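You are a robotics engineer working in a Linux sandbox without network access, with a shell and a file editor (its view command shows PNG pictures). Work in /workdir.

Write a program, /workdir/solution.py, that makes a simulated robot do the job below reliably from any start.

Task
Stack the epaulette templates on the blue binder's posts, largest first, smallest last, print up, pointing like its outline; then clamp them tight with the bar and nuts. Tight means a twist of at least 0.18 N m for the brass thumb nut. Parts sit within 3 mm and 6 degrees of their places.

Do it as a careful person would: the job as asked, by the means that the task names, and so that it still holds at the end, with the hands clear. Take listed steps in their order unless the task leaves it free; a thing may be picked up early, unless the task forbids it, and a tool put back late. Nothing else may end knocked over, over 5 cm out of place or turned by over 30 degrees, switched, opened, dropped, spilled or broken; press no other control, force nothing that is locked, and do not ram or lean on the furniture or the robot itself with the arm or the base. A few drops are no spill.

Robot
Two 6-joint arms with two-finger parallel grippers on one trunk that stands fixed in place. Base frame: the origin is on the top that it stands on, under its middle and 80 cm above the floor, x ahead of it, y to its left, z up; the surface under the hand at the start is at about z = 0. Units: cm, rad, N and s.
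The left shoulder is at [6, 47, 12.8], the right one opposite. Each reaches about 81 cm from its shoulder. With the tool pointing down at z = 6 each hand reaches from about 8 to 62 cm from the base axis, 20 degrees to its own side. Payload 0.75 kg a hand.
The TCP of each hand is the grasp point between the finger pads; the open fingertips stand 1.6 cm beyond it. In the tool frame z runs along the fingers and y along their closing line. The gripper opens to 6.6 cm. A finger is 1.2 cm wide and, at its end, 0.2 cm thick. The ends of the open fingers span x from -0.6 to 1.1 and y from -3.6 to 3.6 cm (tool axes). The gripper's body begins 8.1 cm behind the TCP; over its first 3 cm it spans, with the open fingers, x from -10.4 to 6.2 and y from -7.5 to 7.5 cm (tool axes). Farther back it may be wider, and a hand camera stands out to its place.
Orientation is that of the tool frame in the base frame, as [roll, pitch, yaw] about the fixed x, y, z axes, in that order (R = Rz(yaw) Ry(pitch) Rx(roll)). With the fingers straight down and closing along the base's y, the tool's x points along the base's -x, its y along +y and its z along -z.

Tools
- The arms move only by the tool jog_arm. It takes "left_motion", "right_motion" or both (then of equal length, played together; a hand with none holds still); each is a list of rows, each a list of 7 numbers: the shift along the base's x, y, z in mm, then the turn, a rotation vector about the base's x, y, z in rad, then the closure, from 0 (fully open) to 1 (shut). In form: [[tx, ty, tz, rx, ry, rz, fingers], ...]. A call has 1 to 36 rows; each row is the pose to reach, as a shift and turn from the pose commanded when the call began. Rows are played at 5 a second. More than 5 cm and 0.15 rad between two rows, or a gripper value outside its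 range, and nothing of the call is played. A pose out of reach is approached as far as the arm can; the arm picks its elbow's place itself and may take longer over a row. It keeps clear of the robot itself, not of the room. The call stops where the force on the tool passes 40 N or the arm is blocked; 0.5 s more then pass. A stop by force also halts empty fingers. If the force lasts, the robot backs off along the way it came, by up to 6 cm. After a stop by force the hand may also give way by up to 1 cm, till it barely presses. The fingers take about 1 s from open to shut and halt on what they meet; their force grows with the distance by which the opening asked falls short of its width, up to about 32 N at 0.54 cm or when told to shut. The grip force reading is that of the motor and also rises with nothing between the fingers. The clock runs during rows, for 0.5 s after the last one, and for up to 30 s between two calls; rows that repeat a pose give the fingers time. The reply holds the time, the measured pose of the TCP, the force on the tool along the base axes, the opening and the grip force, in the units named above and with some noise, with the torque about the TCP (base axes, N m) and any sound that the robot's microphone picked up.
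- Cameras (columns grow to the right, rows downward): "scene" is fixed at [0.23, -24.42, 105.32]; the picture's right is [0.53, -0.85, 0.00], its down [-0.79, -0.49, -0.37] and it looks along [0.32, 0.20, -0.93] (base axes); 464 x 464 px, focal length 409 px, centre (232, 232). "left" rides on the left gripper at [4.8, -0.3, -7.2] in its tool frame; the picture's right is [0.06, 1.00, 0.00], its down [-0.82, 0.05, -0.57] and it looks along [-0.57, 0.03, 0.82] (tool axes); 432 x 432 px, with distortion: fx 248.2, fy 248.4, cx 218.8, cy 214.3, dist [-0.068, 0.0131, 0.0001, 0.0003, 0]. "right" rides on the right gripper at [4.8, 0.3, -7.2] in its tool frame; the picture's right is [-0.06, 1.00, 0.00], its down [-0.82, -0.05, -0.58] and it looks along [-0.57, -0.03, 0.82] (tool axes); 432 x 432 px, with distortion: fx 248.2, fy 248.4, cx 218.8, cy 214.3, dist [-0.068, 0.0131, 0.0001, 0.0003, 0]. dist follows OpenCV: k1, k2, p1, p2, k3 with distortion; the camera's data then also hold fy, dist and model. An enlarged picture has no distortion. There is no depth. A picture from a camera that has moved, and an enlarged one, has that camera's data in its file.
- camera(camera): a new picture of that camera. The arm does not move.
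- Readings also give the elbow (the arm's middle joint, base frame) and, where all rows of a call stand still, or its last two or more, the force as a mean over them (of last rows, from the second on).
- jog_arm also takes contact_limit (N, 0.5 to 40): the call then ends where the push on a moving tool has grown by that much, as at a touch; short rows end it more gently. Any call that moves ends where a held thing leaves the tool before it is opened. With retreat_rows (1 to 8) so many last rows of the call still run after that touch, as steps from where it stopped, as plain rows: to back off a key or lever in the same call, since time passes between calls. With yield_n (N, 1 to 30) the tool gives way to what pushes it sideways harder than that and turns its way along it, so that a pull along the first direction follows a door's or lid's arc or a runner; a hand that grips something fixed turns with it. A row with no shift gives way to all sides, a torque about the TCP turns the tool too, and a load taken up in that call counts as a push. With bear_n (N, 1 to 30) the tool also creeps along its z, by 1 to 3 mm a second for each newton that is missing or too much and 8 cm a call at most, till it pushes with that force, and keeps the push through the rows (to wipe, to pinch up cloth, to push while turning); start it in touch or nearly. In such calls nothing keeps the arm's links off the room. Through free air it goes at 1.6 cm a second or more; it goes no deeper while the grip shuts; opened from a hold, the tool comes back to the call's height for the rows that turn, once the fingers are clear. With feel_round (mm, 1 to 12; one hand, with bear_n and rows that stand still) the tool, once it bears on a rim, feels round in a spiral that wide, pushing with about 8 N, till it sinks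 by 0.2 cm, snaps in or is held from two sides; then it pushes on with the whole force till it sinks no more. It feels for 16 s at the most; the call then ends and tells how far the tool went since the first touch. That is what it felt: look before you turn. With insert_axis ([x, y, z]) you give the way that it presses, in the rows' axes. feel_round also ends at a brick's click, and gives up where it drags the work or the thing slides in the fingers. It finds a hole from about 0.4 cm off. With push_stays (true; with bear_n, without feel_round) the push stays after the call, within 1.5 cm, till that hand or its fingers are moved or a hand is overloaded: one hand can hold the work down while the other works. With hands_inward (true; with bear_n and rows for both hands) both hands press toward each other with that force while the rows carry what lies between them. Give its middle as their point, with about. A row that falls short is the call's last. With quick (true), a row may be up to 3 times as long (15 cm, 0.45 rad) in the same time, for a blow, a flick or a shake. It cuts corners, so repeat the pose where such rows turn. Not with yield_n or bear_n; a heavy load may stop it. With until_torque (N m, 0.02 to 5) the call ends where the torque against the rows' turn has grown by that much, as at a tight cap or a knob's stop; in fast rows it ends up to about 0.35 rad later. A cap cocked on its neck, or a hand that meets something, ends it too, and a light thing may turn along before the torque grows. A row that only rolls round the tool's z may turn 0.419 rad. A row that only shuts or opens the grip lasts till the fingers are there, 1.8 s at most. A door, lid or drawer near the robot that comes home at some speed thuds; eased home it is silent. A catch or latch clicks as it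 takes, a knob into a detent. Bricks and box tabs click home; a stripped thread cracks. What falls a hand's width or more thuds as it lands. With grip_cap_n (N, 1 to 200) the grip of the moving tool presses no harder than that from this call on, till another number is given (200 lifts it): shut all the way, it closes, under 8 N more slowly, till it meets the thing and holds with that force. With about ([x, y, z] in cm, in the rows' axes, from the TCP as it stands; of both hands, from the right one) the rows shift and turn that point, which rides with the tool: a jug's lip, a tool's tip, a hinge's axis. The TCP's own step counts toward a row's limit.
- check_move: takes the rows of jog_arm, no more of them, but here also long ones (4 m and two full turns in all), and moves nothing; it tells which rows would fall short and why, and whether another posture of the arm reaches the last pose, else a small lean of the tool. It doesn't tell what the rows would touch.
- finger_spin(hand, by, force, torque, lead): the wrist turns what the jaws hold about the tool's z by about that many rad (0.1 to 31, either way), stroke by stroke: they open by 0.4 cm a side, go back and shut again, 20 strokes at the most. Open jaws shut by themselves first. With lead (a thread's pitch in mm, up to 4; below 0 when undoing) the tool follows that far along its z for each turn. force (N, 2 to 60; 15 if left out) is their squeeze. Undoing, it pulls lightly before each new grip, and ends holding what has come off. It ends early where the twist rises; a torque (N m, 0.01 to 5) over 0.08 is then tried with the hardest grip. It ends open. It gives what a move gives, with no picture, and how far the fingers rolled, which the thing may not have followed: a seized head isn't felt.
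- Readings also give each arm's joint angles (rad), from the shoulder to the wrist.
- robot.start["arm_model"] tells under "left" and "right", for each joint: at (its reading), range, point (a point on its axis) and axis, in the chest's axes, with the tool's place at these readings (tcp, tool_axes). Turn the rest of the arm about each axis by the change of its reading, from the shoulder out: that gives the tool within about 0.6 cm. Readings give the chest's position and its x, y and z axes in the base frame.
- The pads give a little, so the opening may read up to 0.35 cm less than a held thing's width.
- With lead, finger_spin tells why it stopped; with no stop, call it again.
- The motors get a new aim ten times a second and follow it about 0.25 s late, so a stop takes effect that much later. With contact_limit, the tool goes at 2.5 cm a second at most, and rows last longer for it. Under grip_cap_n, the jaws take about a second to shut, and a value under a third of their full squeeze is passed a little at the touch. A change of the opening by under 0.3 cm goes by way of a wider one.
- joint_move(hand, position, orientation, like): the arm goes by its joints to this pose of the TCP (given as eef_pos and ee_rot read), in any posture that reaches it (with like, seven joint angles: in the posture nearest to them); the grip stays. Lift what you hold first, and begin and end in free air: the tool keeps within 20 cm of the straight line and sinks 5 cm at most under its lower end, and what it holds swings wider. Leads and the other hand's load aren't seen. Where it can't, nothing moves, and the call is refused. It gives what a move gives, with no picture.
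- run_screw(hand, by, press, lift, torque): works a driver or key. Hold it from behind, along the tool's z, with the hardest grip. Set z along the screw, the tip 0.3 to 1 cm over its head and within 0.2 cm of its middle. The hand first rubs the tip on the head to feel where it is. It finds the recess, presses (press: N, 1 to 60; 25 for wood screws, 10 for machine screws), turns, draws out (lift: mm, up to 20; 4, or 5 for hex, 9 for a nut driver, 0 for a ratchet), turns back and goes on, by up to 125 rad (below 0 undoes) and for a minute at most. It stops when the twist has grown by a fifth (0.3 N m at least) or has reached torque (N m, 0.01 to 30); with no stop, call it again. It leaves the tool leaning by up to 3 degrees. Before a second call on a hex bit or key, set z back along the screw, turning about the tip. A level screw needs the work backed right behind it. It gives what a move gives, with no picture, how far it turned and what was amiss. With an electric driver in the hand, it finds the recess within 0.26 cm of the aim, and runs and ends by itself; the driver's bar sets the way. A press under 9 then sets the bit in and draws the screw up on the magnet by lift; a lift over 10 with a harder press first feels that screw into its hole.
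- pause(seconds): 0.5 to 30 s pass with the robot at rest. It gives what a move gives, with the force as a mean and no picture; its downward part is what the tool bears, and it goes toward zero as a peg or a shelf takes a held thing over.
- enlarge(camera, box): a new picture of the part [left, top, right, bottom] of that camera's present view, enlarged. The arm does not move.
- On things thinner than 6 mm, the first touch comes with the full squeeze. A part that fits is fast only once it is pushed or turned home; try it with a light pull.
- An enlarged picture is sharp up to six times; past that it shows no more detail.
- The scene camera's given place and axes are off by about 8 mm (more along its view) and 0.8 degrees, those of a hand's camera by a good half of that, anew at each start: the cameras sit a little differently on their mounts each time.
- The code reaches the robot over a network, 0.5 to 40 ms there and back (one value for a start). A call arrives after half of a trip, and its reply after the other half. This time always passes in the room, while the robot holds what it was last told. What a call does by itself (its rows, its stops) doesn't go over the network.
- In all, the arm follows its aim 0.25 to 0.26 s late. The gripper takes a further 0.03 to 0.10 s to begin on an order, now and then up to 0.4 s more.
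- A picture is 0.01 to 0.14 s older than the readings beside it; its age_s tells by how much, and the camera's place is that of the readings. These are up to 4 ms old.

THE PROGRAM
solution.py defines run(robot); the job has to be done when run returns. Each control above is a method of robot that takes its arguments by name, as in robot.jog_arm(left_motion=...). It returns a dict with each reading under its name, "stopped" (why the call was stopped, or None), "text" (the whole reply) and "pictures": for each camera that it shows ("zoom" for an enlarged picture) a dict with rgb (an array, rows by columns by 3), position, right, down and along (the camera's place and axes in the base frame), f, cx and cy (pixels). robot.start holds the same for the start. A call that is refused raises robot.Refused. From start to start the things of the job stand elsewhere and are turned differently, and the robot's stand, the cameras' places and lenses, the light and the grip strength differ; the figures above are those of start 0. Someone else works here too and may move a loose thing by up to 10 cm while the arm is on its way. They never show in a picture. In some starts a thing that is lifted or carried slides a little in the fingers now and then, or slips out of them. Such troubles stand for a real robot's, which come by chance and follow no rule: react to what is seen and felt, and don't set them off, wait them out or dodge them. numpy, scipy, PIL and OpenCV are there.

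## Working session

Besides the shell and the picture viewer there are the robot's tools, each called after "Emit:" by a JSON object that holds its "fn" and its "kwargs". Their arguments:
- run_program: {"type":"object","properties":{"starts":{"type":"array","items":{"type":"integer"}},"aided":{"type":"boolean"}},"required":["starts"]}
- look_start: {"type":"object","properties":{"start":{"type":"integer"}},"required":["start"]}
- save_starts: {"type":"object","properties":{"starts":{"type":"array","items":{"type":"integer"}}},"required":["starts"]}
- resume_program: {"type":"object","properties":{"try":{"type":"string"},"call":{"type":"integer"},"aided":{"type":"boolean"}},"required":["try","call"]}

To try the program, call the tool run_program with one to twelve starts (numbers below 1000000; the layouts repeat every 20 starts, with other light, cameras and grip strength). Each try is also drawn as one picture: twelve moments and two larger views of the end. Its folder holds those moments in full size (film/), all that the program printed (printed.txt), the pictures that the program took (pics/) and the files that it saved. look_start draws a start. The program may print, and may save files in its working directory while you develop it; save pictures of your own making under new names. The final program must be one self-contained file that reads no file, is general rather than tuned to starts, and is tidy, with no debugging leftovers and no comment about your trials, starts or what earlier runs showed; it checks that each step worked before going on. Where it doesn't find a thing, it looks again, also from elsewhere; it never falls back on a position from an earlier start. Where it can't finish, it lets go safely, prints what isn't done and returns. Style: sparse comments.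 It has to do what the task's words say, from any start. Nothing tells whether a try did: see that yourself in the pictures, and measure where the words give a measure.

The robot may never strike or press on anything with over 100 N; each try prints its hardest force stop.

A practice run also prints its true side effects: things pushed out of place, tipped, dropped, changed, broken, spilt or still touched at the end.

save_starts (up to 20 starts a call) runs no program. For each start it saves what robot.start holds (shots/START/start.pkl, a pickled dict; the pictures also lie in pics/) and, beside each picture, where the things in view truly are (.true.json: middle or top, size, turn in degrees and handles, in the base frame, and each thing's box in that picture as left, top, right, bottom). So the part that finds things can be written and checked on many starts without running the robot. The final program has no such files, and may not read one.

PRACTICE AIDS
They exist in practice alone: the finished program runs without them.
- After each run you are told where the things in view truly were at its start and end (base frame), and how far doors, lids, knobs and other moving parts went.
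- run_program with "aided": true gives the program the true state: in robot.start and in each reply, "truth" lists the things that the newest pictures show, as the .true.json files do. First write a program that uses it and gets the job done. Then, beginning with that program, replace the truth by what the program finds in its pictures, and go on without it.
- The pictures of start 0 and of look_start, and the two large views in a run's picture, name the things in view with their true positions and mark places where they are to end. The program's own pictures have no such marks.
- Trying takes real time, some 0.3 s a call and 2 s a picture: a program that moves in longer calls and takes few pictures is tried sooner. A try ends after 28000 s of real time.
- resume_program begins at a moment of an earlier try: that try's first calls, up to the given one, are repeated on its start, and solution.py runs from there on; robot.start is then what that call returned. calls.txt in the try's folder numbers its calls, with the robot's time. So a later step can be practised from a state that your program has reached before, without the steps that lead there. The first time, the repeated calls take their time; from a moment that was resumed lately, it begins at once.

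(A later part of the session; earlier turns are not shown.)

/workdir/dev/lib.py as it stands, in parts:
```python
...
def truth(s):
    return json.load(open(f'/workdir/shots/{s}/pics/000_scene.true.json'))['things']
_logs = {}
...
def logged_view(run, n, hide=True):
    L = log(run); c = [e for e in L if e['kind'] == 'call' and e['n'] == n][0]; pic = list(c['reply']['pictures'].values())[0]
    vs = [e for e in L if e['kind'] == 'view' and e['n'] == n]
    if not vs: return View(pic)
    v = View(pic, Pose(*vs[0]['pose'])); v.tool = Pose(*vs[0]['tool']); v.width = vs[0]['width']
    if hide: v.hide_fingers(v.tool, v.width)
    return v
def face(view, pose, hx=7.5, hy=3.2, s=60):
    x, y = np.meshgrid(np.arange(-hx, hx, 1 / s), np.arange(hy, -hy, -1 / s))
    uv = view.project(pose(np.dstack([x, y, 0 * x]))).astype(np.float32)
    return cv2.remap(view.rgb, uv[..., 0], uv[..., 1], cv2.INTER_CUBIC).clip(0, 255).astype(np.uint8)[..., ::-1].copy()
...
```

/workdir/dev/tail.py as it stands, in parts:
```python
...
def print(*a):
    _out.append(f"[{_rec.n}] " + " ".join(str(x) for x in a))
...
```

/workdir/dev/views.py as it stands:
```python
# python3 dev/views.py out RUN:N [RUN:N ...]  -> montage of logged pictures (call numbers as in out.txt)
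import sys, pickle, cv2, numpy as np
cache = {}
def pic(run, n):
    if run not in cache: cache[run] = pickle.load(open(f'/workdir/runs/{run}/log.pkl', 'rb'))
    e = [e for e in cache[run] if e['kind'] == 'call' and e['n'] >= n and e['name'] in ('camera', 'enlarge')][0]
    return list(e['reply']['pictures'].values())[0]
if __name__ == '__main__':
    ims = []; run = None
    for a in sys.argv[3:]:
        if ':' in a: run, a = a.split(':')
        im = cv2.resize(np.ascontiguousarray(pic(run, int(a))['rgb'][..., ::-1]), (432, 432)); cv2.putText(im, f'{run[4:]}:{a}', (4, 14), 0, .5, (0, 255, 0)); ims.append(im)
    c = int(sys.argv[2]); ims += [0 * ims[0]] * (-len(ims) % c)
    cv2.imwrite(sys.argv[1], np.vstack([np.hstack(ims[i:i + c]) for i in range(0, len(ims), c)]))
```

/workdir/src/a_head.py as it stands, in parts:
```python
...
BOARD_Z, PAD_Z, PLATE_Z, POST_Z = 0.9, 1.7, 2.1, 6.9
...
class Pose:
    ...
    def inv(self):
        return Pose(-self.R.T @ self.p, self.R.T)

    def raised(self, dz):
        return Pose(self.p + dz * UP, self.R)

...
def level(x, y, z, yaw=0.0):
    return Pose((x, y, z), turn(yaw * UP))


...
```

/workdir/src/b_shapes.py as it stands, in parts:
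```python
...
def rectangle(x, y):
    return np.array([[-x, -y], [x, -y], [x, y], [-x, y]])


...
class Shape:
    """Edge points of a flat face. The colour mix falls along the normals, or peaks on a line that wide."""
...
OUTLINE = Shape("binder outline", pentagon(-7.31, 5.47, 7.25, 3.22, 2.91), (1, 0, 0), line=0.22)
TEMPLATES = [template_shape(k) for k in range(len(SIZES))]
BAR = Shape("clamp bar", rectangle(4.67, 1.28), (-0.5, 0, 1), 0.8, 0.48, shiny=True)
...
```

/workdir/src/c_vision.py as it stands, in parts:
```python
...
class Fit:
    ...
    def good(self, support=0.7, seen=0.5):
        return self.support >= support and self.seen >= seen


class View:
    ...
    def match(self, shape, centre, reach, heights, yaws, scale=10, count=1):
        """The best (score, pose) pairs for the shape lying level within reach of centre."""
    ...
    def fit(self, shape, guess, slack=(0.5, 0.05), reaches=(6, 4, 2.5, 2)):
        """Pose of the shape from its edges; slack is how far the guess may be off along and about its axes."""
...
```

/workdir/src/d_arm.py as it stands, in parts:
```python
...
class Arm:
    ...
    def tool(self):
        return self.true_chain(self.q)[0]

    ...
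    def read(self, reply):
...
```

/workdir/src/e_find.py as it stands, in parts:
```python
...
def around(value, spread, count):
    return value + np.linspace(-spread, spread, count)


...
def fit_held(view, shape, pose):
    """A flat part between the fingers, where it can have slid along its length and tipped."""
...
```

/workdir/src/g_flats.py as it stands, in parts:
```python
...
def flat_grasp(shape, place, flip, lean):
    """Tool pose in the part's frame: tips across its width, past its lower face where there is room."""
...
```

```bash
cd /workdir
sed -n '/stack the template M/,/Traceback/p' runs/015_start14/out.txt | grep -v trim | sed -E 's/  +/ /g' | cut -c1-140; echo; sed -n '/stack the template S/,/Traceback/p' runs/015_start18/out.txt | grep -v "trim\|gap\|holes" | sed -E 's/  +/ /g' | cut -c1-140; grep -c "on post 0" runs/015_start3/out.txt;  python3 dev/views.py /tmp/v.png 4 015_start14:226 233 237 285 015_start18:270 276 288 293
```

```text
[193] == stack the template M 255.3
[196] sight template M 1.00 1.00 [39.58 36.03 2.08] [-90. 0.4]
[199] sight template M 1.00 1.00 [39.58 36.02 2.04] [-90.1 0.1]
[201] at grasp [-0.2 0.1 -0.2 0.1 1.1 -0.1] [-0.8 0.2 1.3]
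[202] width 3.88 3.9437499999999996 32.3
[206] held 1.00 0.99 [ 0.6 0.2 0.1 0.5 -0.4 0.1]
[208] gap 0.0 [-0.7 0.4 -0.4 0.3 1. -0. ] [ 0.5 -0.3 1. ]
[209] gap -0.5 [ 0.6 -0.5 -0.2 0.3 1. 0.1] [-1.2 -0.4 0.7]
[210] gap -1.0 [ 0.6 0.1 -0.8 0.7 1.4 -0.3] [-0.3 0.5 0.9]
[211] held 1.00 0.99 [-0. -0. 0. 0. -0. -0.]
[211] holes [-3.02 0.06 -0.6 2.98 0.03 -0.67]
[211] OFFSET [-0.7 -1. 0. 0. 0. -0.6]
[215] gap 0.0 [ 1.2 0.6 2.6 -0.1 2.1 -0.1] [1.3 1.6 0. ]
[216] gap -0.45 [ 1.5 0.5 4.1 -0.9 0.9 0. ] [1.8 1.8 3.5]
[216] holes [-2.95 0.09 0.16 3.05 0.04 0.26]
[217] wiggle [ 1.2 0.3 -0.6 -0. -0.5 -0.2] [-4.3 5.3 6.6]
[217] holes [-2.94 0.09 0.18 3.06 0.01 0.19]
[218] wiggle [ 0.9 0.2 -0.6 -0.2 -0.2 -0.4] [-2.2 7.1 6. ]
[219] held 0.99 0.99 [-0.1 -0. 0.1 -0. -0.1 -0. ]
[219] holes [-2.92 0.06 0.09 3.08 -0.04 0.12]
[219] OFFSET [-1.1 0.5 0. 0. 0. 0.7]
[223] gap 0.0 [ 0.3 -0.5 1. 0.9 1.2 -0.2] [0.2 0.6 0.3]
[224] gap -0.45 [ 0.3 -0.4 0.7 1.3 1.4 -0.3] [0.3 0.6 1.1]
[224] holes [-3.01 -0.1 -0.06 2.98 -0.05 -0.2 ]
[224] holes [-3.01 -0.1 -0.06 2.98 -0.05 -0.2 ]
[225] held 1.00 0.99 [-0. 0. -0. 0. -0. -0.]
[225] holes [-3.01 -0.1 -0.17 2.98 -0.05 -0.3 ]
[226] down 0.3 [-0.1 -0. 0.1 0. -0.2 -0.3] [2.2 0.7 0.7]
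[229] binder left 0.84 1.00 [ 0.4 -0.1 0. 0.5 0.7 0.2]
[229] placed 0.79 1.00 [-0.1 0.8 4. 1.9 -0.2 0.6]
[238] plan right False 0.65
[241] sight template S 1.00 1.00 [31.85 -7.64 2.13] [-90.3 0.6]
[241] noted template S [31.85 -7.64 2.13] -90 0 True
[252] noted template S [31.84 -7.67 2.14] -90 0 True
[259] noted clamp bar [24.27 14.14 2.45] 90 1 True
[261] noted clamp bar [24.26 14. 2.5 ] 90 1 True
[285] TROUBLE the template M was not found
[287] binder left 0.81 0.94 [ 0.2 -0.5 0.6 -0.5 -0.4 0.2]
[287] placed 1.00 1.00 [ 0.2 0.5 -0.6 0.2 -0.2 0.2]
[287] == stack the template S 410.4
[287] Traceback (most recent call last):

[260] == stack the template S 333.8
[262] plan right False 0.45
[265] sight template S 1.00 1.00 [ 31.29 -12.88 2.07] [-91.1 0.1]
[266] plan right False 0.45
[268] sight template S 1.00 1.00 [ 31.31 -12.96 2.05] [-91.2 0.4]
[270] at grasp [-0.2 0.8 -0.3 -0.5 0.2 -0. ] [0.8 0.3 0.6]
[271] width 3.58 3.6399999999999997 24.9
[272] TROUBLE the right arm was stopped in row 4 (right hand): the held thing left the tool; the commanded pose is now the measured one
[277] binder left 0.94 0.96 [ 0.7 -0.3 -0.3 -0.6 -0.1 0.1]
[277] placed 0.79 1.00 [-0.5 -0.9 4.1 2.7 -0.2 0. ]
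[282] noted template S [ 31.22 -12.28 1.85] -89 0 False
[287] plan right False 0.45
[290] sight template S 1.00 1.00 [ 31.24 -12.65 2.09] [-90.4 0.6]
[291] plan right False 0.45
[293] sight template S 1.00 1.00 [ 31.26 -12.71 2.06] [-90.4 0.2]
[297] at grasp [-0.5 0.3 -0. -0.2 1.2 0.5] [ 0.5 -0.5 -0.4]
[298] width 3.51 3.6399999999999997 25.0
[302] held 0.97 1.00 [-8.5 -0.5 0.2 -0.8 -1. 0.6]
[309] held 0.97 1.00 [-0.1 0. 0. -0.2 -0.3 0. ]
[309] OFFSET [ 1. -0.7 0. 0. 0. -0.8]
[315] held 0.97 1.00 [ 0. 0. -0. -0. 0. -0.]
[318] binder right 0.95 1.00 [ 0.1 -0.8 0.4 -0.2 -0.1 0.2]
[318] placed 0.85 1.00 [-1.1 -1.5 -0.4 -0.2 -0.1 -0.1]
[318] == stack the clamp bar 410.3
[318] Traceback (most recent call last):
0
```

View /tmp/v.png

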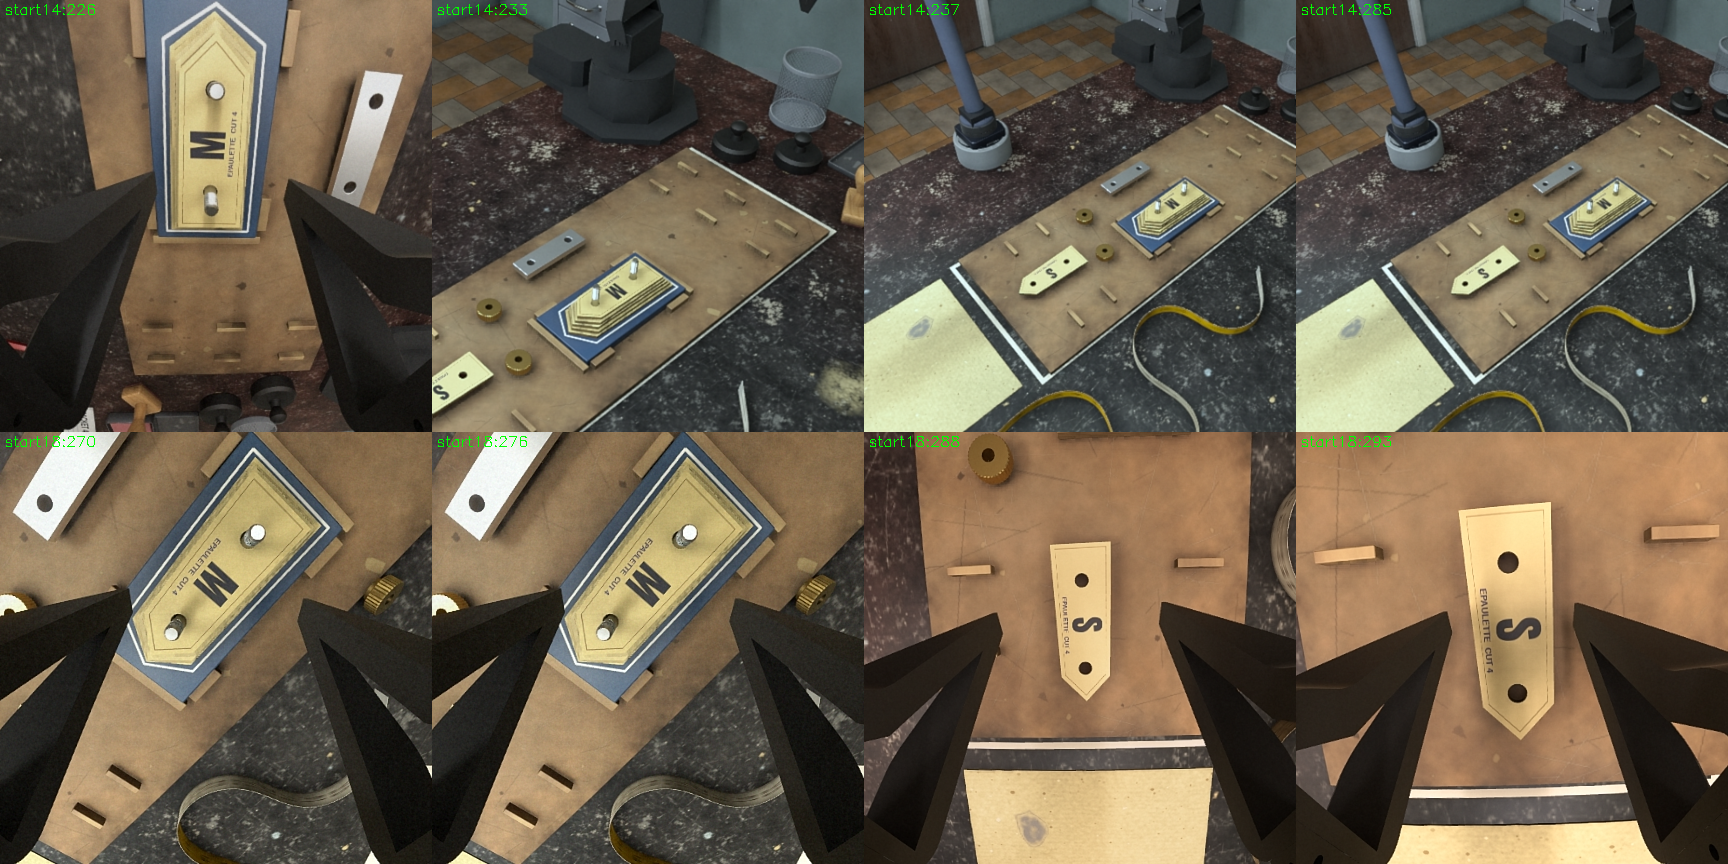

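```bash
cd /workdir && cat src/b_shapes.py | sed -n 1,80p; cat > dev/seatviews.py <<'E'
exec(open('/workdir/dev/lib.py').read())
import re, os
def seat_views(runs):
    for run in runs:
        s=int(run.split('start')[1])%20
        bar=[t for t in truth(s) if t['name']=='clamp bar'][0]['centre']; B=level(bar[0]+10.5,bar[1],PLATE_Z,-np.pi/2)
        k=-1
        for l in open(f'/workdir/runs/{run}/out.txt'):
            if '== stack' in l: k+=1
            m=re.match(r'\[(\d+)\] +placed (.*)',l)
            if m:
                v=logged_view(run,int(m[1])); P=copy(v); P.clear=v.clear.copy()
                g=v.match(OUTLINE,B.p,1.0,[PLATE_Z],around(B.yaw,.03,5))[0][1]
                f=v.fit(OUTLINE,g,(.3,.3,.02,.002,.002,.02))
                yield run,int(m[1]),k,v,(f.pose if f.good(.5) else g),m[2]
        _logs.clear()
E
cat > /tmp/a.py <<'E'
exec(open('/workdir/dev/seatviews.py').read())
parts=TEMPLATES+[BAR]; H=np.cumsum([p.thickness for p in parts])
for run,n,k,v,B,txt in seat_views(['015_start2','015_start3','015_start14','015_start18','013_start0','013_start14','013_start2']):
    o=[]
    for j in (k-1,k,k+1):
        if 0<=j<7:
            f=v.fit(parts[j].mark,B.raised(H[j]),(.1,.1,.04,.004,.004,.02),(3,2.5,2)); o.append(f'{f.support:.2f}')
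        else: o.append('  - ')
    print(run[4:],n,k,*o,'|',re.sub(' +',' ',txt))
E
python3 /tmp/a.py
```

```text
# ---------------------------------------------------------------- shapes

def polygon_edges(corners, least, step=0.25):
    points, normals = [], []
    for a, b in zip(corners, np.roll(corners, -1, 0)):
        length = norm(b - a)
        d = (b - a) / length
        for s in np.linspace(step, length - step, max(int(length / step) - 1, least)):
            points.append([*(a + s * d), 0])
            normals.append([d[1], -d[0], 0])
    return np.array(points), np.array(normals)


def circle_edges(x, radius, count, z=0.0):
    a = np.arange(count) * 2 * np.pi / count
    normals = np.c_[np.cos(a), np.sin(a), 0 * a]
    return radius * normals + (x, 0, z), normals


def pentagon(back, shoulder, tip, back_half, shoulder_half):
    return np.array([[back, -back_half], [shoulder, -shoulder_half], [tip, 0],
                     [shoulder, shoulder_half], [back, back_half]])


def rectangle(x, y):
    return np.array([[-x, -y], [x, -y], [x, y], [-x, y]])


def inset(corners, by):
    d = np.roll(corners, -1, 0) - corners
    inward = np.c_[-d[:, 1], d[:, 0]] / np.linalg.norm(d, axis=1)[:, None]
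    before = np.roll(inward, 1, 0)
    return corners + by * (inward + before) / (1 + (inward * before).sum(1))[:, None]


class Shape:
    """Edge points of a flat face. The colour mix falls along the normals, or peaks on a line that wide."""

    def __init__(self, name, corners, mix, thickness=0.0, hole=0.0, line=0.0, shiny=False, least=0):
        self.name, self.corners, self.mix = name, corners, np.float32(mix)
        self.thickness, self.line, self.shiny = thickness, line, shiny
        self.points, self.normals = polygon_edges(corners, least)
        for x in (-HOLE_X, HOLE_X) if hole else ():
            points, normals = circle_edges(x, hole, 20)
            self.points, self.normals = np.r_[self.points, points], np.r_[self.normals, -normals]
        self.tangents = np.cross(UP, self.normals)
        self.width = float(np.interp(0, corners[:2, 0], -2 * corners[:2, 1]))
        self.mark = self

    def tone(self, view, pose):
        return view.rgb @ self.mix


class Nut:
    """The nut's face. It mirrors the light, so any change of colour counts as its edge."""
    name, width, thickness, line, shiny = "thumb nut", 2 * NUT_RADIUS, NUT_HEIGHT, 0.0, False

    def __init__(self):
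        (rim, outward), (bore, inward) = circle_edges(0, NUT_RADIUS, 40), circle_edges(0, NUT_BORE, 24)
        self.points, self.normals = np.r_[rim, bore], np.r_[outward, -inward]
        self.tangents = np.cross(UP, self.normals)
        self.face = np.r_[circle_edges(0, 0.75, 16)[0], circle_edges(0, 1.0, 16)[0]]

    def tone(self, view, pose):
        return 70 * np.log(view.rgb + 25)


def template_shape(k):
    half, side = 6.9 - 0.3 * k, 2.75 - 0.15 * k
    corners = pentagon(-half, half - 1.8, half, side, side - 0.3)
    shape = Shape(f"template {SIZES[k]}", corners, (0, 1, 0), 0.4, 0.45)
    shape.mark = Shape("printed border", inset(corners, 0.305), (-0.6, -0.6, 0), line=0.04, least=28)
    return shape


PLATE = Shape("binder", rectangle(8, 4), (-1, 0, 1))
OUTLINE = Shape("binder outline", pentagon(-7.31, 5.47, 7.25, 3.22, 2.91), (1, 0, 0), line=0.22)
TEMPLATES = [template_shape(k) for k in range(len(SIZES))]
BAR = Shape("clamp bar", rectangle(4.67, 1.28), (-0.5, 0, 1), 0.8, 0.48, shiny=True)
NUT = Nut()
start2 84 0   -  1.00 0.46 | 1.00 1.00 [-0.3 1.1 -0.2 -0.1 -0.1 0.1]
start2 118 1 0.49 0.96 0.50 | 0.95 1.00 [-0.7 -0.5 -0.1 0.4 -0.3 -0.1]
start2 150 2 0.30 0.98 0.47 | 0.99 1.00 [ 0.2 -0.2 -0.4 0.3 -0. -0.9]
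start2 182 3 0.48 1.00 0.41 | 1.00 1.00 [-0.7 2. -0.4 -0.4 0.5 -0.2]
start2 225 4 0.42 0.99 0.41 | 0.99 1.00 [ 1.2 -1.7 0.1 -0.4 -0.2 0.8]
start2 258 5 0.45 0.69 0.16 | 0.69 1.00 [-0.8 -1. -0.3 -0.3 -0.4 -0.1]
start2 291 6 0.25 0.51   -  | 0.79 1.00 [-1.1 1. -2.3 0.3 0.1 0.4]
start3 64 0   -  0.85 0.35 | 0.85 1.00 [-1.4 -0.1 0. -0.4 0.1 0.2]
start3 97 1 0.47 0.97 0.41 | 0.97 1.00 [-1.5 -0.5 -0.1 -0.2 0.2 -0.3]
start3 137 2 0.46 0.99 0.41 | 0.99 1.00 [-0.4 -1. -0.6 -0.2 0.4 -0.3]
start3 183 3 0.54 0.98 0.52 | 0.98 1.00 [-1.1 -0.4 -0.9 0.2 -0.1 -0.2]
start3 214 4 0.44 0.99 0.41 | 0.99 1.00 [-0.2 0.6 -0.7 -0.2 0.3 -0.1]
start3 280 5 0.42 0.85 0.38 | 0.86 1.00 [-0.2 0.2 -0.4 0.1 0.2 0.8]
start3 310 6 0.17 0.60   -  | 0.89 1.00 [ 0.8 -0.9 -2.7 -0.3 -0.3 -0.2]
start14 63 0   -  0.98 0.42 | 0.98 1.00 [-0.6 0.9 -0. -0.5 0.2 -0.4]
start14 122 1 0.40 0.96 0.50 | 0.96 1.00 [-0.3 1.3 -0.2 0. -0.1 0.5]
start14 153 2 0.49 0.97 0.41 | 0.97 1.00 [-0.4 0.3 -0.3 -0.2 0. 0.1]
start14 193 3 0.32 0.99 0.41 | 0.99 1.00 [ 0.4 0. -0.2 -0.4 -0.1 0.9]
start14 229 4 0.57 0.98 0.40 | 0.79 1.00 [-0.1 0.8 4. 1.9 -0.2 0.6]
start14 287 4 0.47 1.00 0.49 | 1.00 1.00 [ 0.2 0.5 -0.6 0.2 -0.2 0.2]
start18 61 0   -  0.99 0.42 | 0.77 1.00 [-1.3 0.6 2.7 1.9 -0.6 -0.7]
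start18 112 0   -  1.00 0.42 | 0.99 1.00 [-0.6 1.1 -0.2 -0.4 -0.1 -0.4]
start18 144 1 0.48 0.99 0.29 | 0.99 1.00 [-0.1 0.1 -0.3 0.1 -0.2 0. ]
start18 172 2 0.62 0.99 0.41 | 0.99 1.00 [-0.2 -0.1 -0.6 0.2 -0. 0.4]
start18 205 3 0.48 1.00 0.31 | 1.00 1.00 [ 0.1 1.4 -0.8 -0.1 -0.3 0.4]
start18 260 4 0.45 0.99 0.41 | 0.99 1.00 [-0.3 0.4 -0.8 -0.2 -0.3 -0. ]
start18 277 5 1.00 0.51 0.27 | 0.79 1.00 [-0.5 -0.9 4.1 2.7 -0.2 0. ]
start18 318 5 0.54 0.85 0.51 | 0.85 1.00 [-1.1 -1.5 -0.4 -0.2 -0.1 -0.1]
start0 57 0   -  0.97 0.48 | 0.97 1.00 [-0.4 1.5 -0.4 -0.2 0.5 -0.4]
start0 82 1 0.41 0.99 0.52 | 0.98 1.00 [-1. 0.8 -0.3 0.4 -0.2 -0.2]
start0 118 2 0.53 1.00 0.41 | 1.00 1.00 [-0. -0. -0.6 0.1 -0.3 0.7]
start14 56 0   -  0.97 0.39 | 0.97 1.00 [-0.7 1.5 -0.1 -0.2 -0.2 -0.1]
start14 85 1 0.49 0.99 0.40 | 0.99 1.00 [ 0.7 -0.4 -0.3 0. 0. 0.3]
start14 111 2 0.42 0.00 0.00 | 0.43 1.00 [-2.7 -1.5 -1.3 -0.3 0.2 1.1]
start14 120 2 0.24 0.24 0.00 | 0.29 1.00 [-0.8 -0.5 -3.3 0.1 0.2 1. ]
start14 193 2 0.70 0.98 0.48 | 0.98 0.99 [-0.1 -0. -0.5 0.5 -0.1 -0. ]
start14 220 3 0.54 0.99 0.41 | 1.00 1.00 [ 0.7 0.8 -0.2 -0.6 0.1 -0. ]
start14 252 4 0.53 0.42 0.04 | 1.00 1.00 [ 0.6 -1.1 13.5 0.2 0.9 -0.6]
start2 57 0   -  1.00 0.33 | 1.00 1.00 [ 0.1 1.5 0. -0.4 0.2 0.4]
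start2 86 1 0.41 1.00 0.51 | 1.00 1.00 [-0.5 0.7 -0.1 0.4 -0.2 -0.2]
start2 114 2 0.41 1.00 0.53 | 1.00 1.00 [ 2. 0.6 -0.3 0.4 -0.5 -0. ]
start2 141 3 0.24 0.27 0.12 | 0.97 1.00 [ 0.9 1.2 17.4 -0.2 -1.8 0.5]
```

```bash
cd /workdir && cat > /tmp/a.py <<'E'
exec(open('/workdir/dev/seatviews.py').read())
ims=[]
for run,n,k,v,B,txt in seat_views(['015_start2','015_start3']):
    if k==6:
        P=B.raised(3.2); f=v.fit(BAR,P,(.1,.1,.01,.004,.004,.02))
        im=face(v,f.pose,6,2.5,70)
        for x,y,_ in BAR.points: cv2.circle(im,(int((x+6)*70),int((2.5-y)*70)),1,(0,0,255),-1)
        ims.append(im)
for run in ['015_start2','015_start3']:
    L=open(f'runs/{run}/out.txt').read().split('stack the clamp bar')[1].split('==')[0]
    print('\n'.join(re.sub(' +',' ',l) for l in L.split('\n') if 'sight' in l or 'held' in l or 'noted' in l))
    m=re.findall(r'\[(\d+)\] +sight clamp bar \S+ \S+ \[(.*?)\] \[ *(\S+)',L)[-1]
    v=logged_view(run,int(m[0])); p=np.array(m[1].split(),float); f=v.fit(BAR,level(p[0],p[1],2.5,np.radians(float(m[2]))),(.3,.3,.01,.004,.004,.02)); print(f.support)
    im=face(v,f.pose,6,2.5,70)
    for x,y,_ in BAR.points: cv2.circle(im,(int((x+6)*70),int((2.5-y)*70)),1,(0,0,255),-1)
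    ims.append(im)
cv2.imwrite('/tmp/v.png',np.vstack([np.hstack(ims[:2]),np.hstack(ims[2:])]))
E
python3 /tmp/a.py
```

```text
[262] sight clamp bar 1.00 1.00 [23.8 8.72 2.45] [-89.9 0.4]
[265] sight clamp bar 1.00 1.00 [23.82 8.71 2.42] [-89.9 0.1]
[274] held 0.67 0.87 [-0.3 0.5 2. -0.1 -2.9 -0.1]
[281] held 0.78 0.87 [ 0.8 0.3 -2.3 -0. 3.9 0.2]
[288] held 0.71 0.87 [ 0.1 0.1 0.7 -0.3 3. -0.1]
0.926605504587156
[284] sight clamp bar 1.00 1.00 [19.48 14.23 2.44] [-90. 0.4]
[287] sight clamp bar 1.00 1.00 [19.49 14.2 2.39] [-90. 0.9]
[294] held 0.85 0.85 [ 0.1 -0.6 -1.2 0.1 1.6 0.2]
[301] held 0.89 0.86 [-0.1 0. 0.4 0.1 -0.6 -0.1]
[307] held 0.79 0.86 [ 0. 0.1 1. 0.4 1.6 -0.1]
0.9181818181818182
```

View /tmp/v.png

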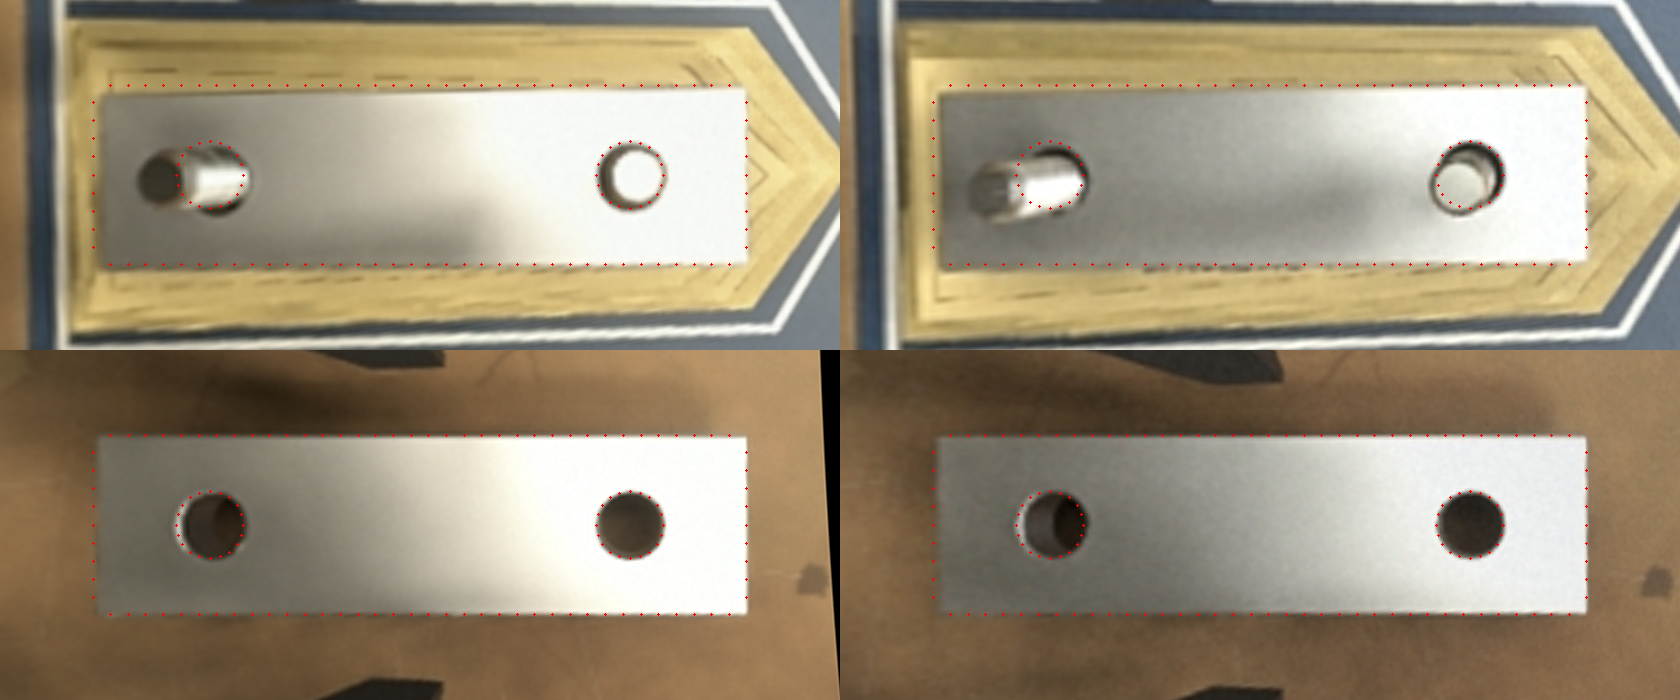

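```bash
cd /workdir && cat > /tmp/a.py <<'E'
exec(open('/workdir/dev/seatviews.py').read())
V=[]
for run,n,k,v,B,txt in seat_views(['015_start2','015_start3','009_start1']):
    if k==6: V.append(('seat',v,B.raised(3.2)))
    if k==5: V.append(('absent',v,B.raised(3.2)))
for run in ['015_start2','015_start3']:
    L=open(f'runs/{run}/out.txt').read().split('stack the clamp bar')[1].split('==')[0]
    ms=re.findall(r'\[(\d+)\] +sight clamp bar \S+ \S+ \[(.*?)\] \[ *(\S+)',L)
    for m in ms:
        p=np.array(m[1].split(),float); P=level(*p,np.radians(float(m[2]))); V.append(('pad',logged_view(run,int(m[0])),P))
    g=int(re.findall(r'\[(\d+)\] +width',L)[-1]); e=[e for e in log(run) if e['kind']=='call' and e['n']==g][0]['reply']
    v0=logged_view(run,int(m[0])); side=[e for e in log(run) if e['kind']=='view' and e['n']==int(m[0])][0]['side']
    hold=flat_grasp(BAR,P,side=='left',0.15).inv()
    for n in re.findall(r'\[(\d+)\] +held',L):
        v=logged_view(run,int(n)); V.append(('held',v,fit_held(v,BAR,v.tool@hold).pose))
class Any(Shape):
    def tone(s,view,pose): return 70*np.log(view.rgb+25)
class Chroma(Shape):
    def tone(s,view,pose):
        l=70*np.log(view.rgb+25); return np.dstack([l.mean(2),1.5*(l[...,2]-l[...,0])])
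for name,S in [('old',BAR),('463',Shape('b',rectangle(4.63,1.26),(-.5,0,1),.8,.48,shiny=True)),('460',Shape('b',rectangle(4.6,1.25),(-.5,0,1),.8,.48,shiny=True)),
   ('any463',Any('b',rectangle(4.63,1.26),(-.5,0,1),.8,.48,shiny=True)),('any467',Any('b',rectangle(4.67,1.28),(-.5,0,1),.8,.48,shiny=True)),('blue',Shape('b',rectangle(4.63,1.26),(-.8,0,1),.8,.48,shiny=True)),('blue2',Shape('b',rectangle(4.63,1.26),(-.25,0,1),.8,.48,shiny=True))]:
    print(name)
    for kind in ('seat','absent','pad','held'):
        o=[]
        for kd,v,P in V:
            if kd==kind:
                f=v.fit(S,P,(.15,.15,.3,.02,.05,.02)); t=v.fit(S,P,(.1,.1,.04,.004,.004,.02),(3,2.5,2))
                o.append(f'{f.support:.2f}/{t.support:.2f} z{f.pose.p[2]-(P.p[2] if kind!="pad" else 2.5):+.2f} t{np.degrees(f.pose.tilt):.1f}')
        print('  ',kind,' | '.join(o))
E
python3 /tmp/a.py
```

```text
old
   seat 0.77/0.51 z-0.25 t0.4 | 0.89/0.60 z-0.28 t0.5
   absent 0.18/0.16 z-0.12 t0.2 | 0.39/0.38 z-0.06 t1.1
   pad 1.00/1.00 z-0.05 t0.2 | 1.00/1.00 z-0.08 t0.2 | 1.00/1.00 z-0.06 t0.4 | 1.00/1.00 z-0.11 t0.5
   held 0.77/0.77 z-0.00 t1.2 | 0.78/0.78 z+0.00 t3.7 | 0.71/0.71 z+0.00 t3.3 | 0.85/0.85 z+0.00 t1.4 | 0.89/0.88 z+0.00 t3.2 | 0.78/0.80 z+0.00 t4.4
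463
   seat 0.87/0.76 z-0.12 t0.1 | 0.92/0.81 z-0.10 t1.4
   absent 0.18/0.17 z-0.06 t0.5 | 0.39/0.25 z+0.05 t0.3
   pad 1.00/1.00 z+0.12 t1.0 | 0.98/0.98 z+0.04 t0.5 | 1.00/1.00 z+0.14 t1.2 | 1.00/1.00 z+0.02 t0.5
   held 0.78/0.77 z+0.10 t0.7 | 0.83/0.83 z+0.10 t3.0 | 0.70/0.68 z+0.09 t2.8 | 0.81/0.81 z+0.14 t0.6 | 0.89/0.86 z+0.12 t2.5 | 0.80/0.74 z+0.12 t3.8
460
   seat 0.89/0.81 z-0.03 t0.2 | 0.89/0.86 z-0.00 t1.4
   absent 0.17/0.10 z-0.00 t0.5 | 0.41/0.24 z+0.14 t0.3
   pad 0.97/0.86 z+0.24 t1.4 | 0.92/0.93 z+0.11 t0.6 | 0.96/0.92 z+0.26 t1.3 | 0.93/0.90 z+0.10 t0.5
   held 0.74/0.54 z+0.16 t0.6 | 0.80/0.65 z+0.16 t3.0 | 0.69/0.49 z+0.16 t2.7 | 0.79/0.61 z+0.21 t0.5 | 0.85/0.68 z+0.19 t2.5 | 0.71/0.61 z+0.19 t3.7
any463
   seat 0.86/0.86 z-0.06 t0.8 | 0.85/0.84 z-0.02 t0.5
   absent 0.40/0.32 z+0.33 t1.3 | 0.52/0.49 z+0.04 t1.1
   pad 0.98/0.98 z+0.15 t1.3 | 0.88/0.88 z+0.05 t0.6 | 0.96/0.97 z+0.21 t1.9 | 0.87/0.86 z+0.05 t0.6
   held 0.80/0.79 z+0.10 t0.8 | 0.84/0.80 z+0.09 t3.4 | 0.87/0.88 z+0.09 t3.2 | 0.93/0.80 z+0.16 t0.0 | 0.91/0.81 z+0.12 t2.8 | 0.87/0.84 z+0.08 t3.3
any467
   seat 0.90/0.77 z-0.14 t1.9 | 0.81/0.81 z-0.05 t2.0
   absent 0.45/0.39 z+0.16 t1.4 | 0.54/0.43 z+0.27 t1.6
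   pad 1.00/1.00 z-0.01 t0.7 | 0.92/0.92 z-0.06 t0.2 | 0.98/0.98 z+0.01 t1.3 | 0.93/0.93 z-0.09 t0.3
   held 0.85/0.84 z-0.00 t1.3 | 0.83/0.83 z-0.00 t3.7 | 0.90/0.92 z+0.00 t3.7 | 0.89/0.88 z+0.07 t0.8 | 0.88/0.86 z-0.01 t3.5 | 0.90/0.91 z-0.04 t3.8
blue
   seat 0.92/0.93 z-0.02 t0.3 | 0.95/0.95 z+0.01 t0.9
   absent 0.10/0.10 z+0.02 t0.1 | 0.16/0.20 z+0.08 t0.8
   pad 1.00/1.00 z+0.16 t1.2 | 0.98/0.99 z+0.06 t0.7 | 1.00/1.00 z+0.17 t1.4 | 0.98/1.00 z+0.04 t0.5
   held 0.72/0.71 z+0.11 t0.5 | 0.85/0.81 z+0.13 t2.8 | 0.83/0.82 z+0.13 t2.6 | 0.96/0.88 z+0.14 t0.7 | 0.88/0.88 z+0.16 t2.5 | 0.87/0.78 z+0.12 t3.0
blue2
   seat 0.74/0.69 z-0.13 t0.3 | 0.76/0.66 z-0.15 t1.7
   absent 0.32/0.33 z-0.01 t0.9 | 0.47/0.48 z+0.02 t0.5
   pad 1.00/1.00 z+0.11 t1.0 | 0.93/0.93 z+0.03 t0.5 | 1.00/1.00 z+0.13 t1.2 | 0.94/0.94 z+0.02 t0.3
   held 0.78/0.75 z+0.10 t0.7 | 0.73/0.67 z+0.09 t3.3 | 0.61/0.60 z+0.08 t2.8 | 0.73/0.69 z+0.14 t0.4 | 0.80/0.80 z+0.11 t2.6 | 0.69/0.58 z+0.03 t2.5
```

```bash
cd /workdir && for r in runs/01[35]_*; do echo -n "$r: "; grep -E "width" $r/out.txt | awk '{printf "%s/%s ", $3, $5}'; echo; done
```

```text
runs/013_start0: 5.08/31.6 4.76/32.3 4.47/32.2 0.0/23.4 0.0/22.7 0.0/24.7 0.0/22.2 0.0/24.4 0.0/25.3 
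runs/013_start14: 5.08/31.9 4.76/31.8 4.44/32.3 4.48/32.0 4.18/32.0 3.88/32.4 
runs/013_start18: 5.1/24.9 4.78/24.5 
runs/013_start2: 5.08/32.6 4.76/32.7 4.48/32.5 4.16/32.7 
runs/013_start3: 5.07/32.4 5.07/33.0 4.76/32.9 4.47/32.3 0.0/24.9 0.0/23.1 0.0/24.9 0.0/23.1 0.0/25.2 0.0/23.6 
runs/015_start14: 5.08/32.1 4.76/31.8 4.44/31.6 4.16/32.0 3.88/32.3 
runs/015_start18: 5.08/24.9 5.08/25.0 4.78/25.1 4.47/24.5 4.19/24.6 3.87/25.0 3.58/24.9 3.51/25.0 
runs/015_start2: 5.08/32.7 4.76/32.9 4.46/33.1 4.16/33.0 3.88/32.8 3.56/32.8 2.48/33.3 2.68/32.9 2.64/33.2 
runs/015_start3: 5.07/33.1 4.76/32.6 4.45/32.8 4.16/32.7 3.87/32.9 3.33/33.3 2.5/33.3 2.68/33.3 2.63/33.3 
```

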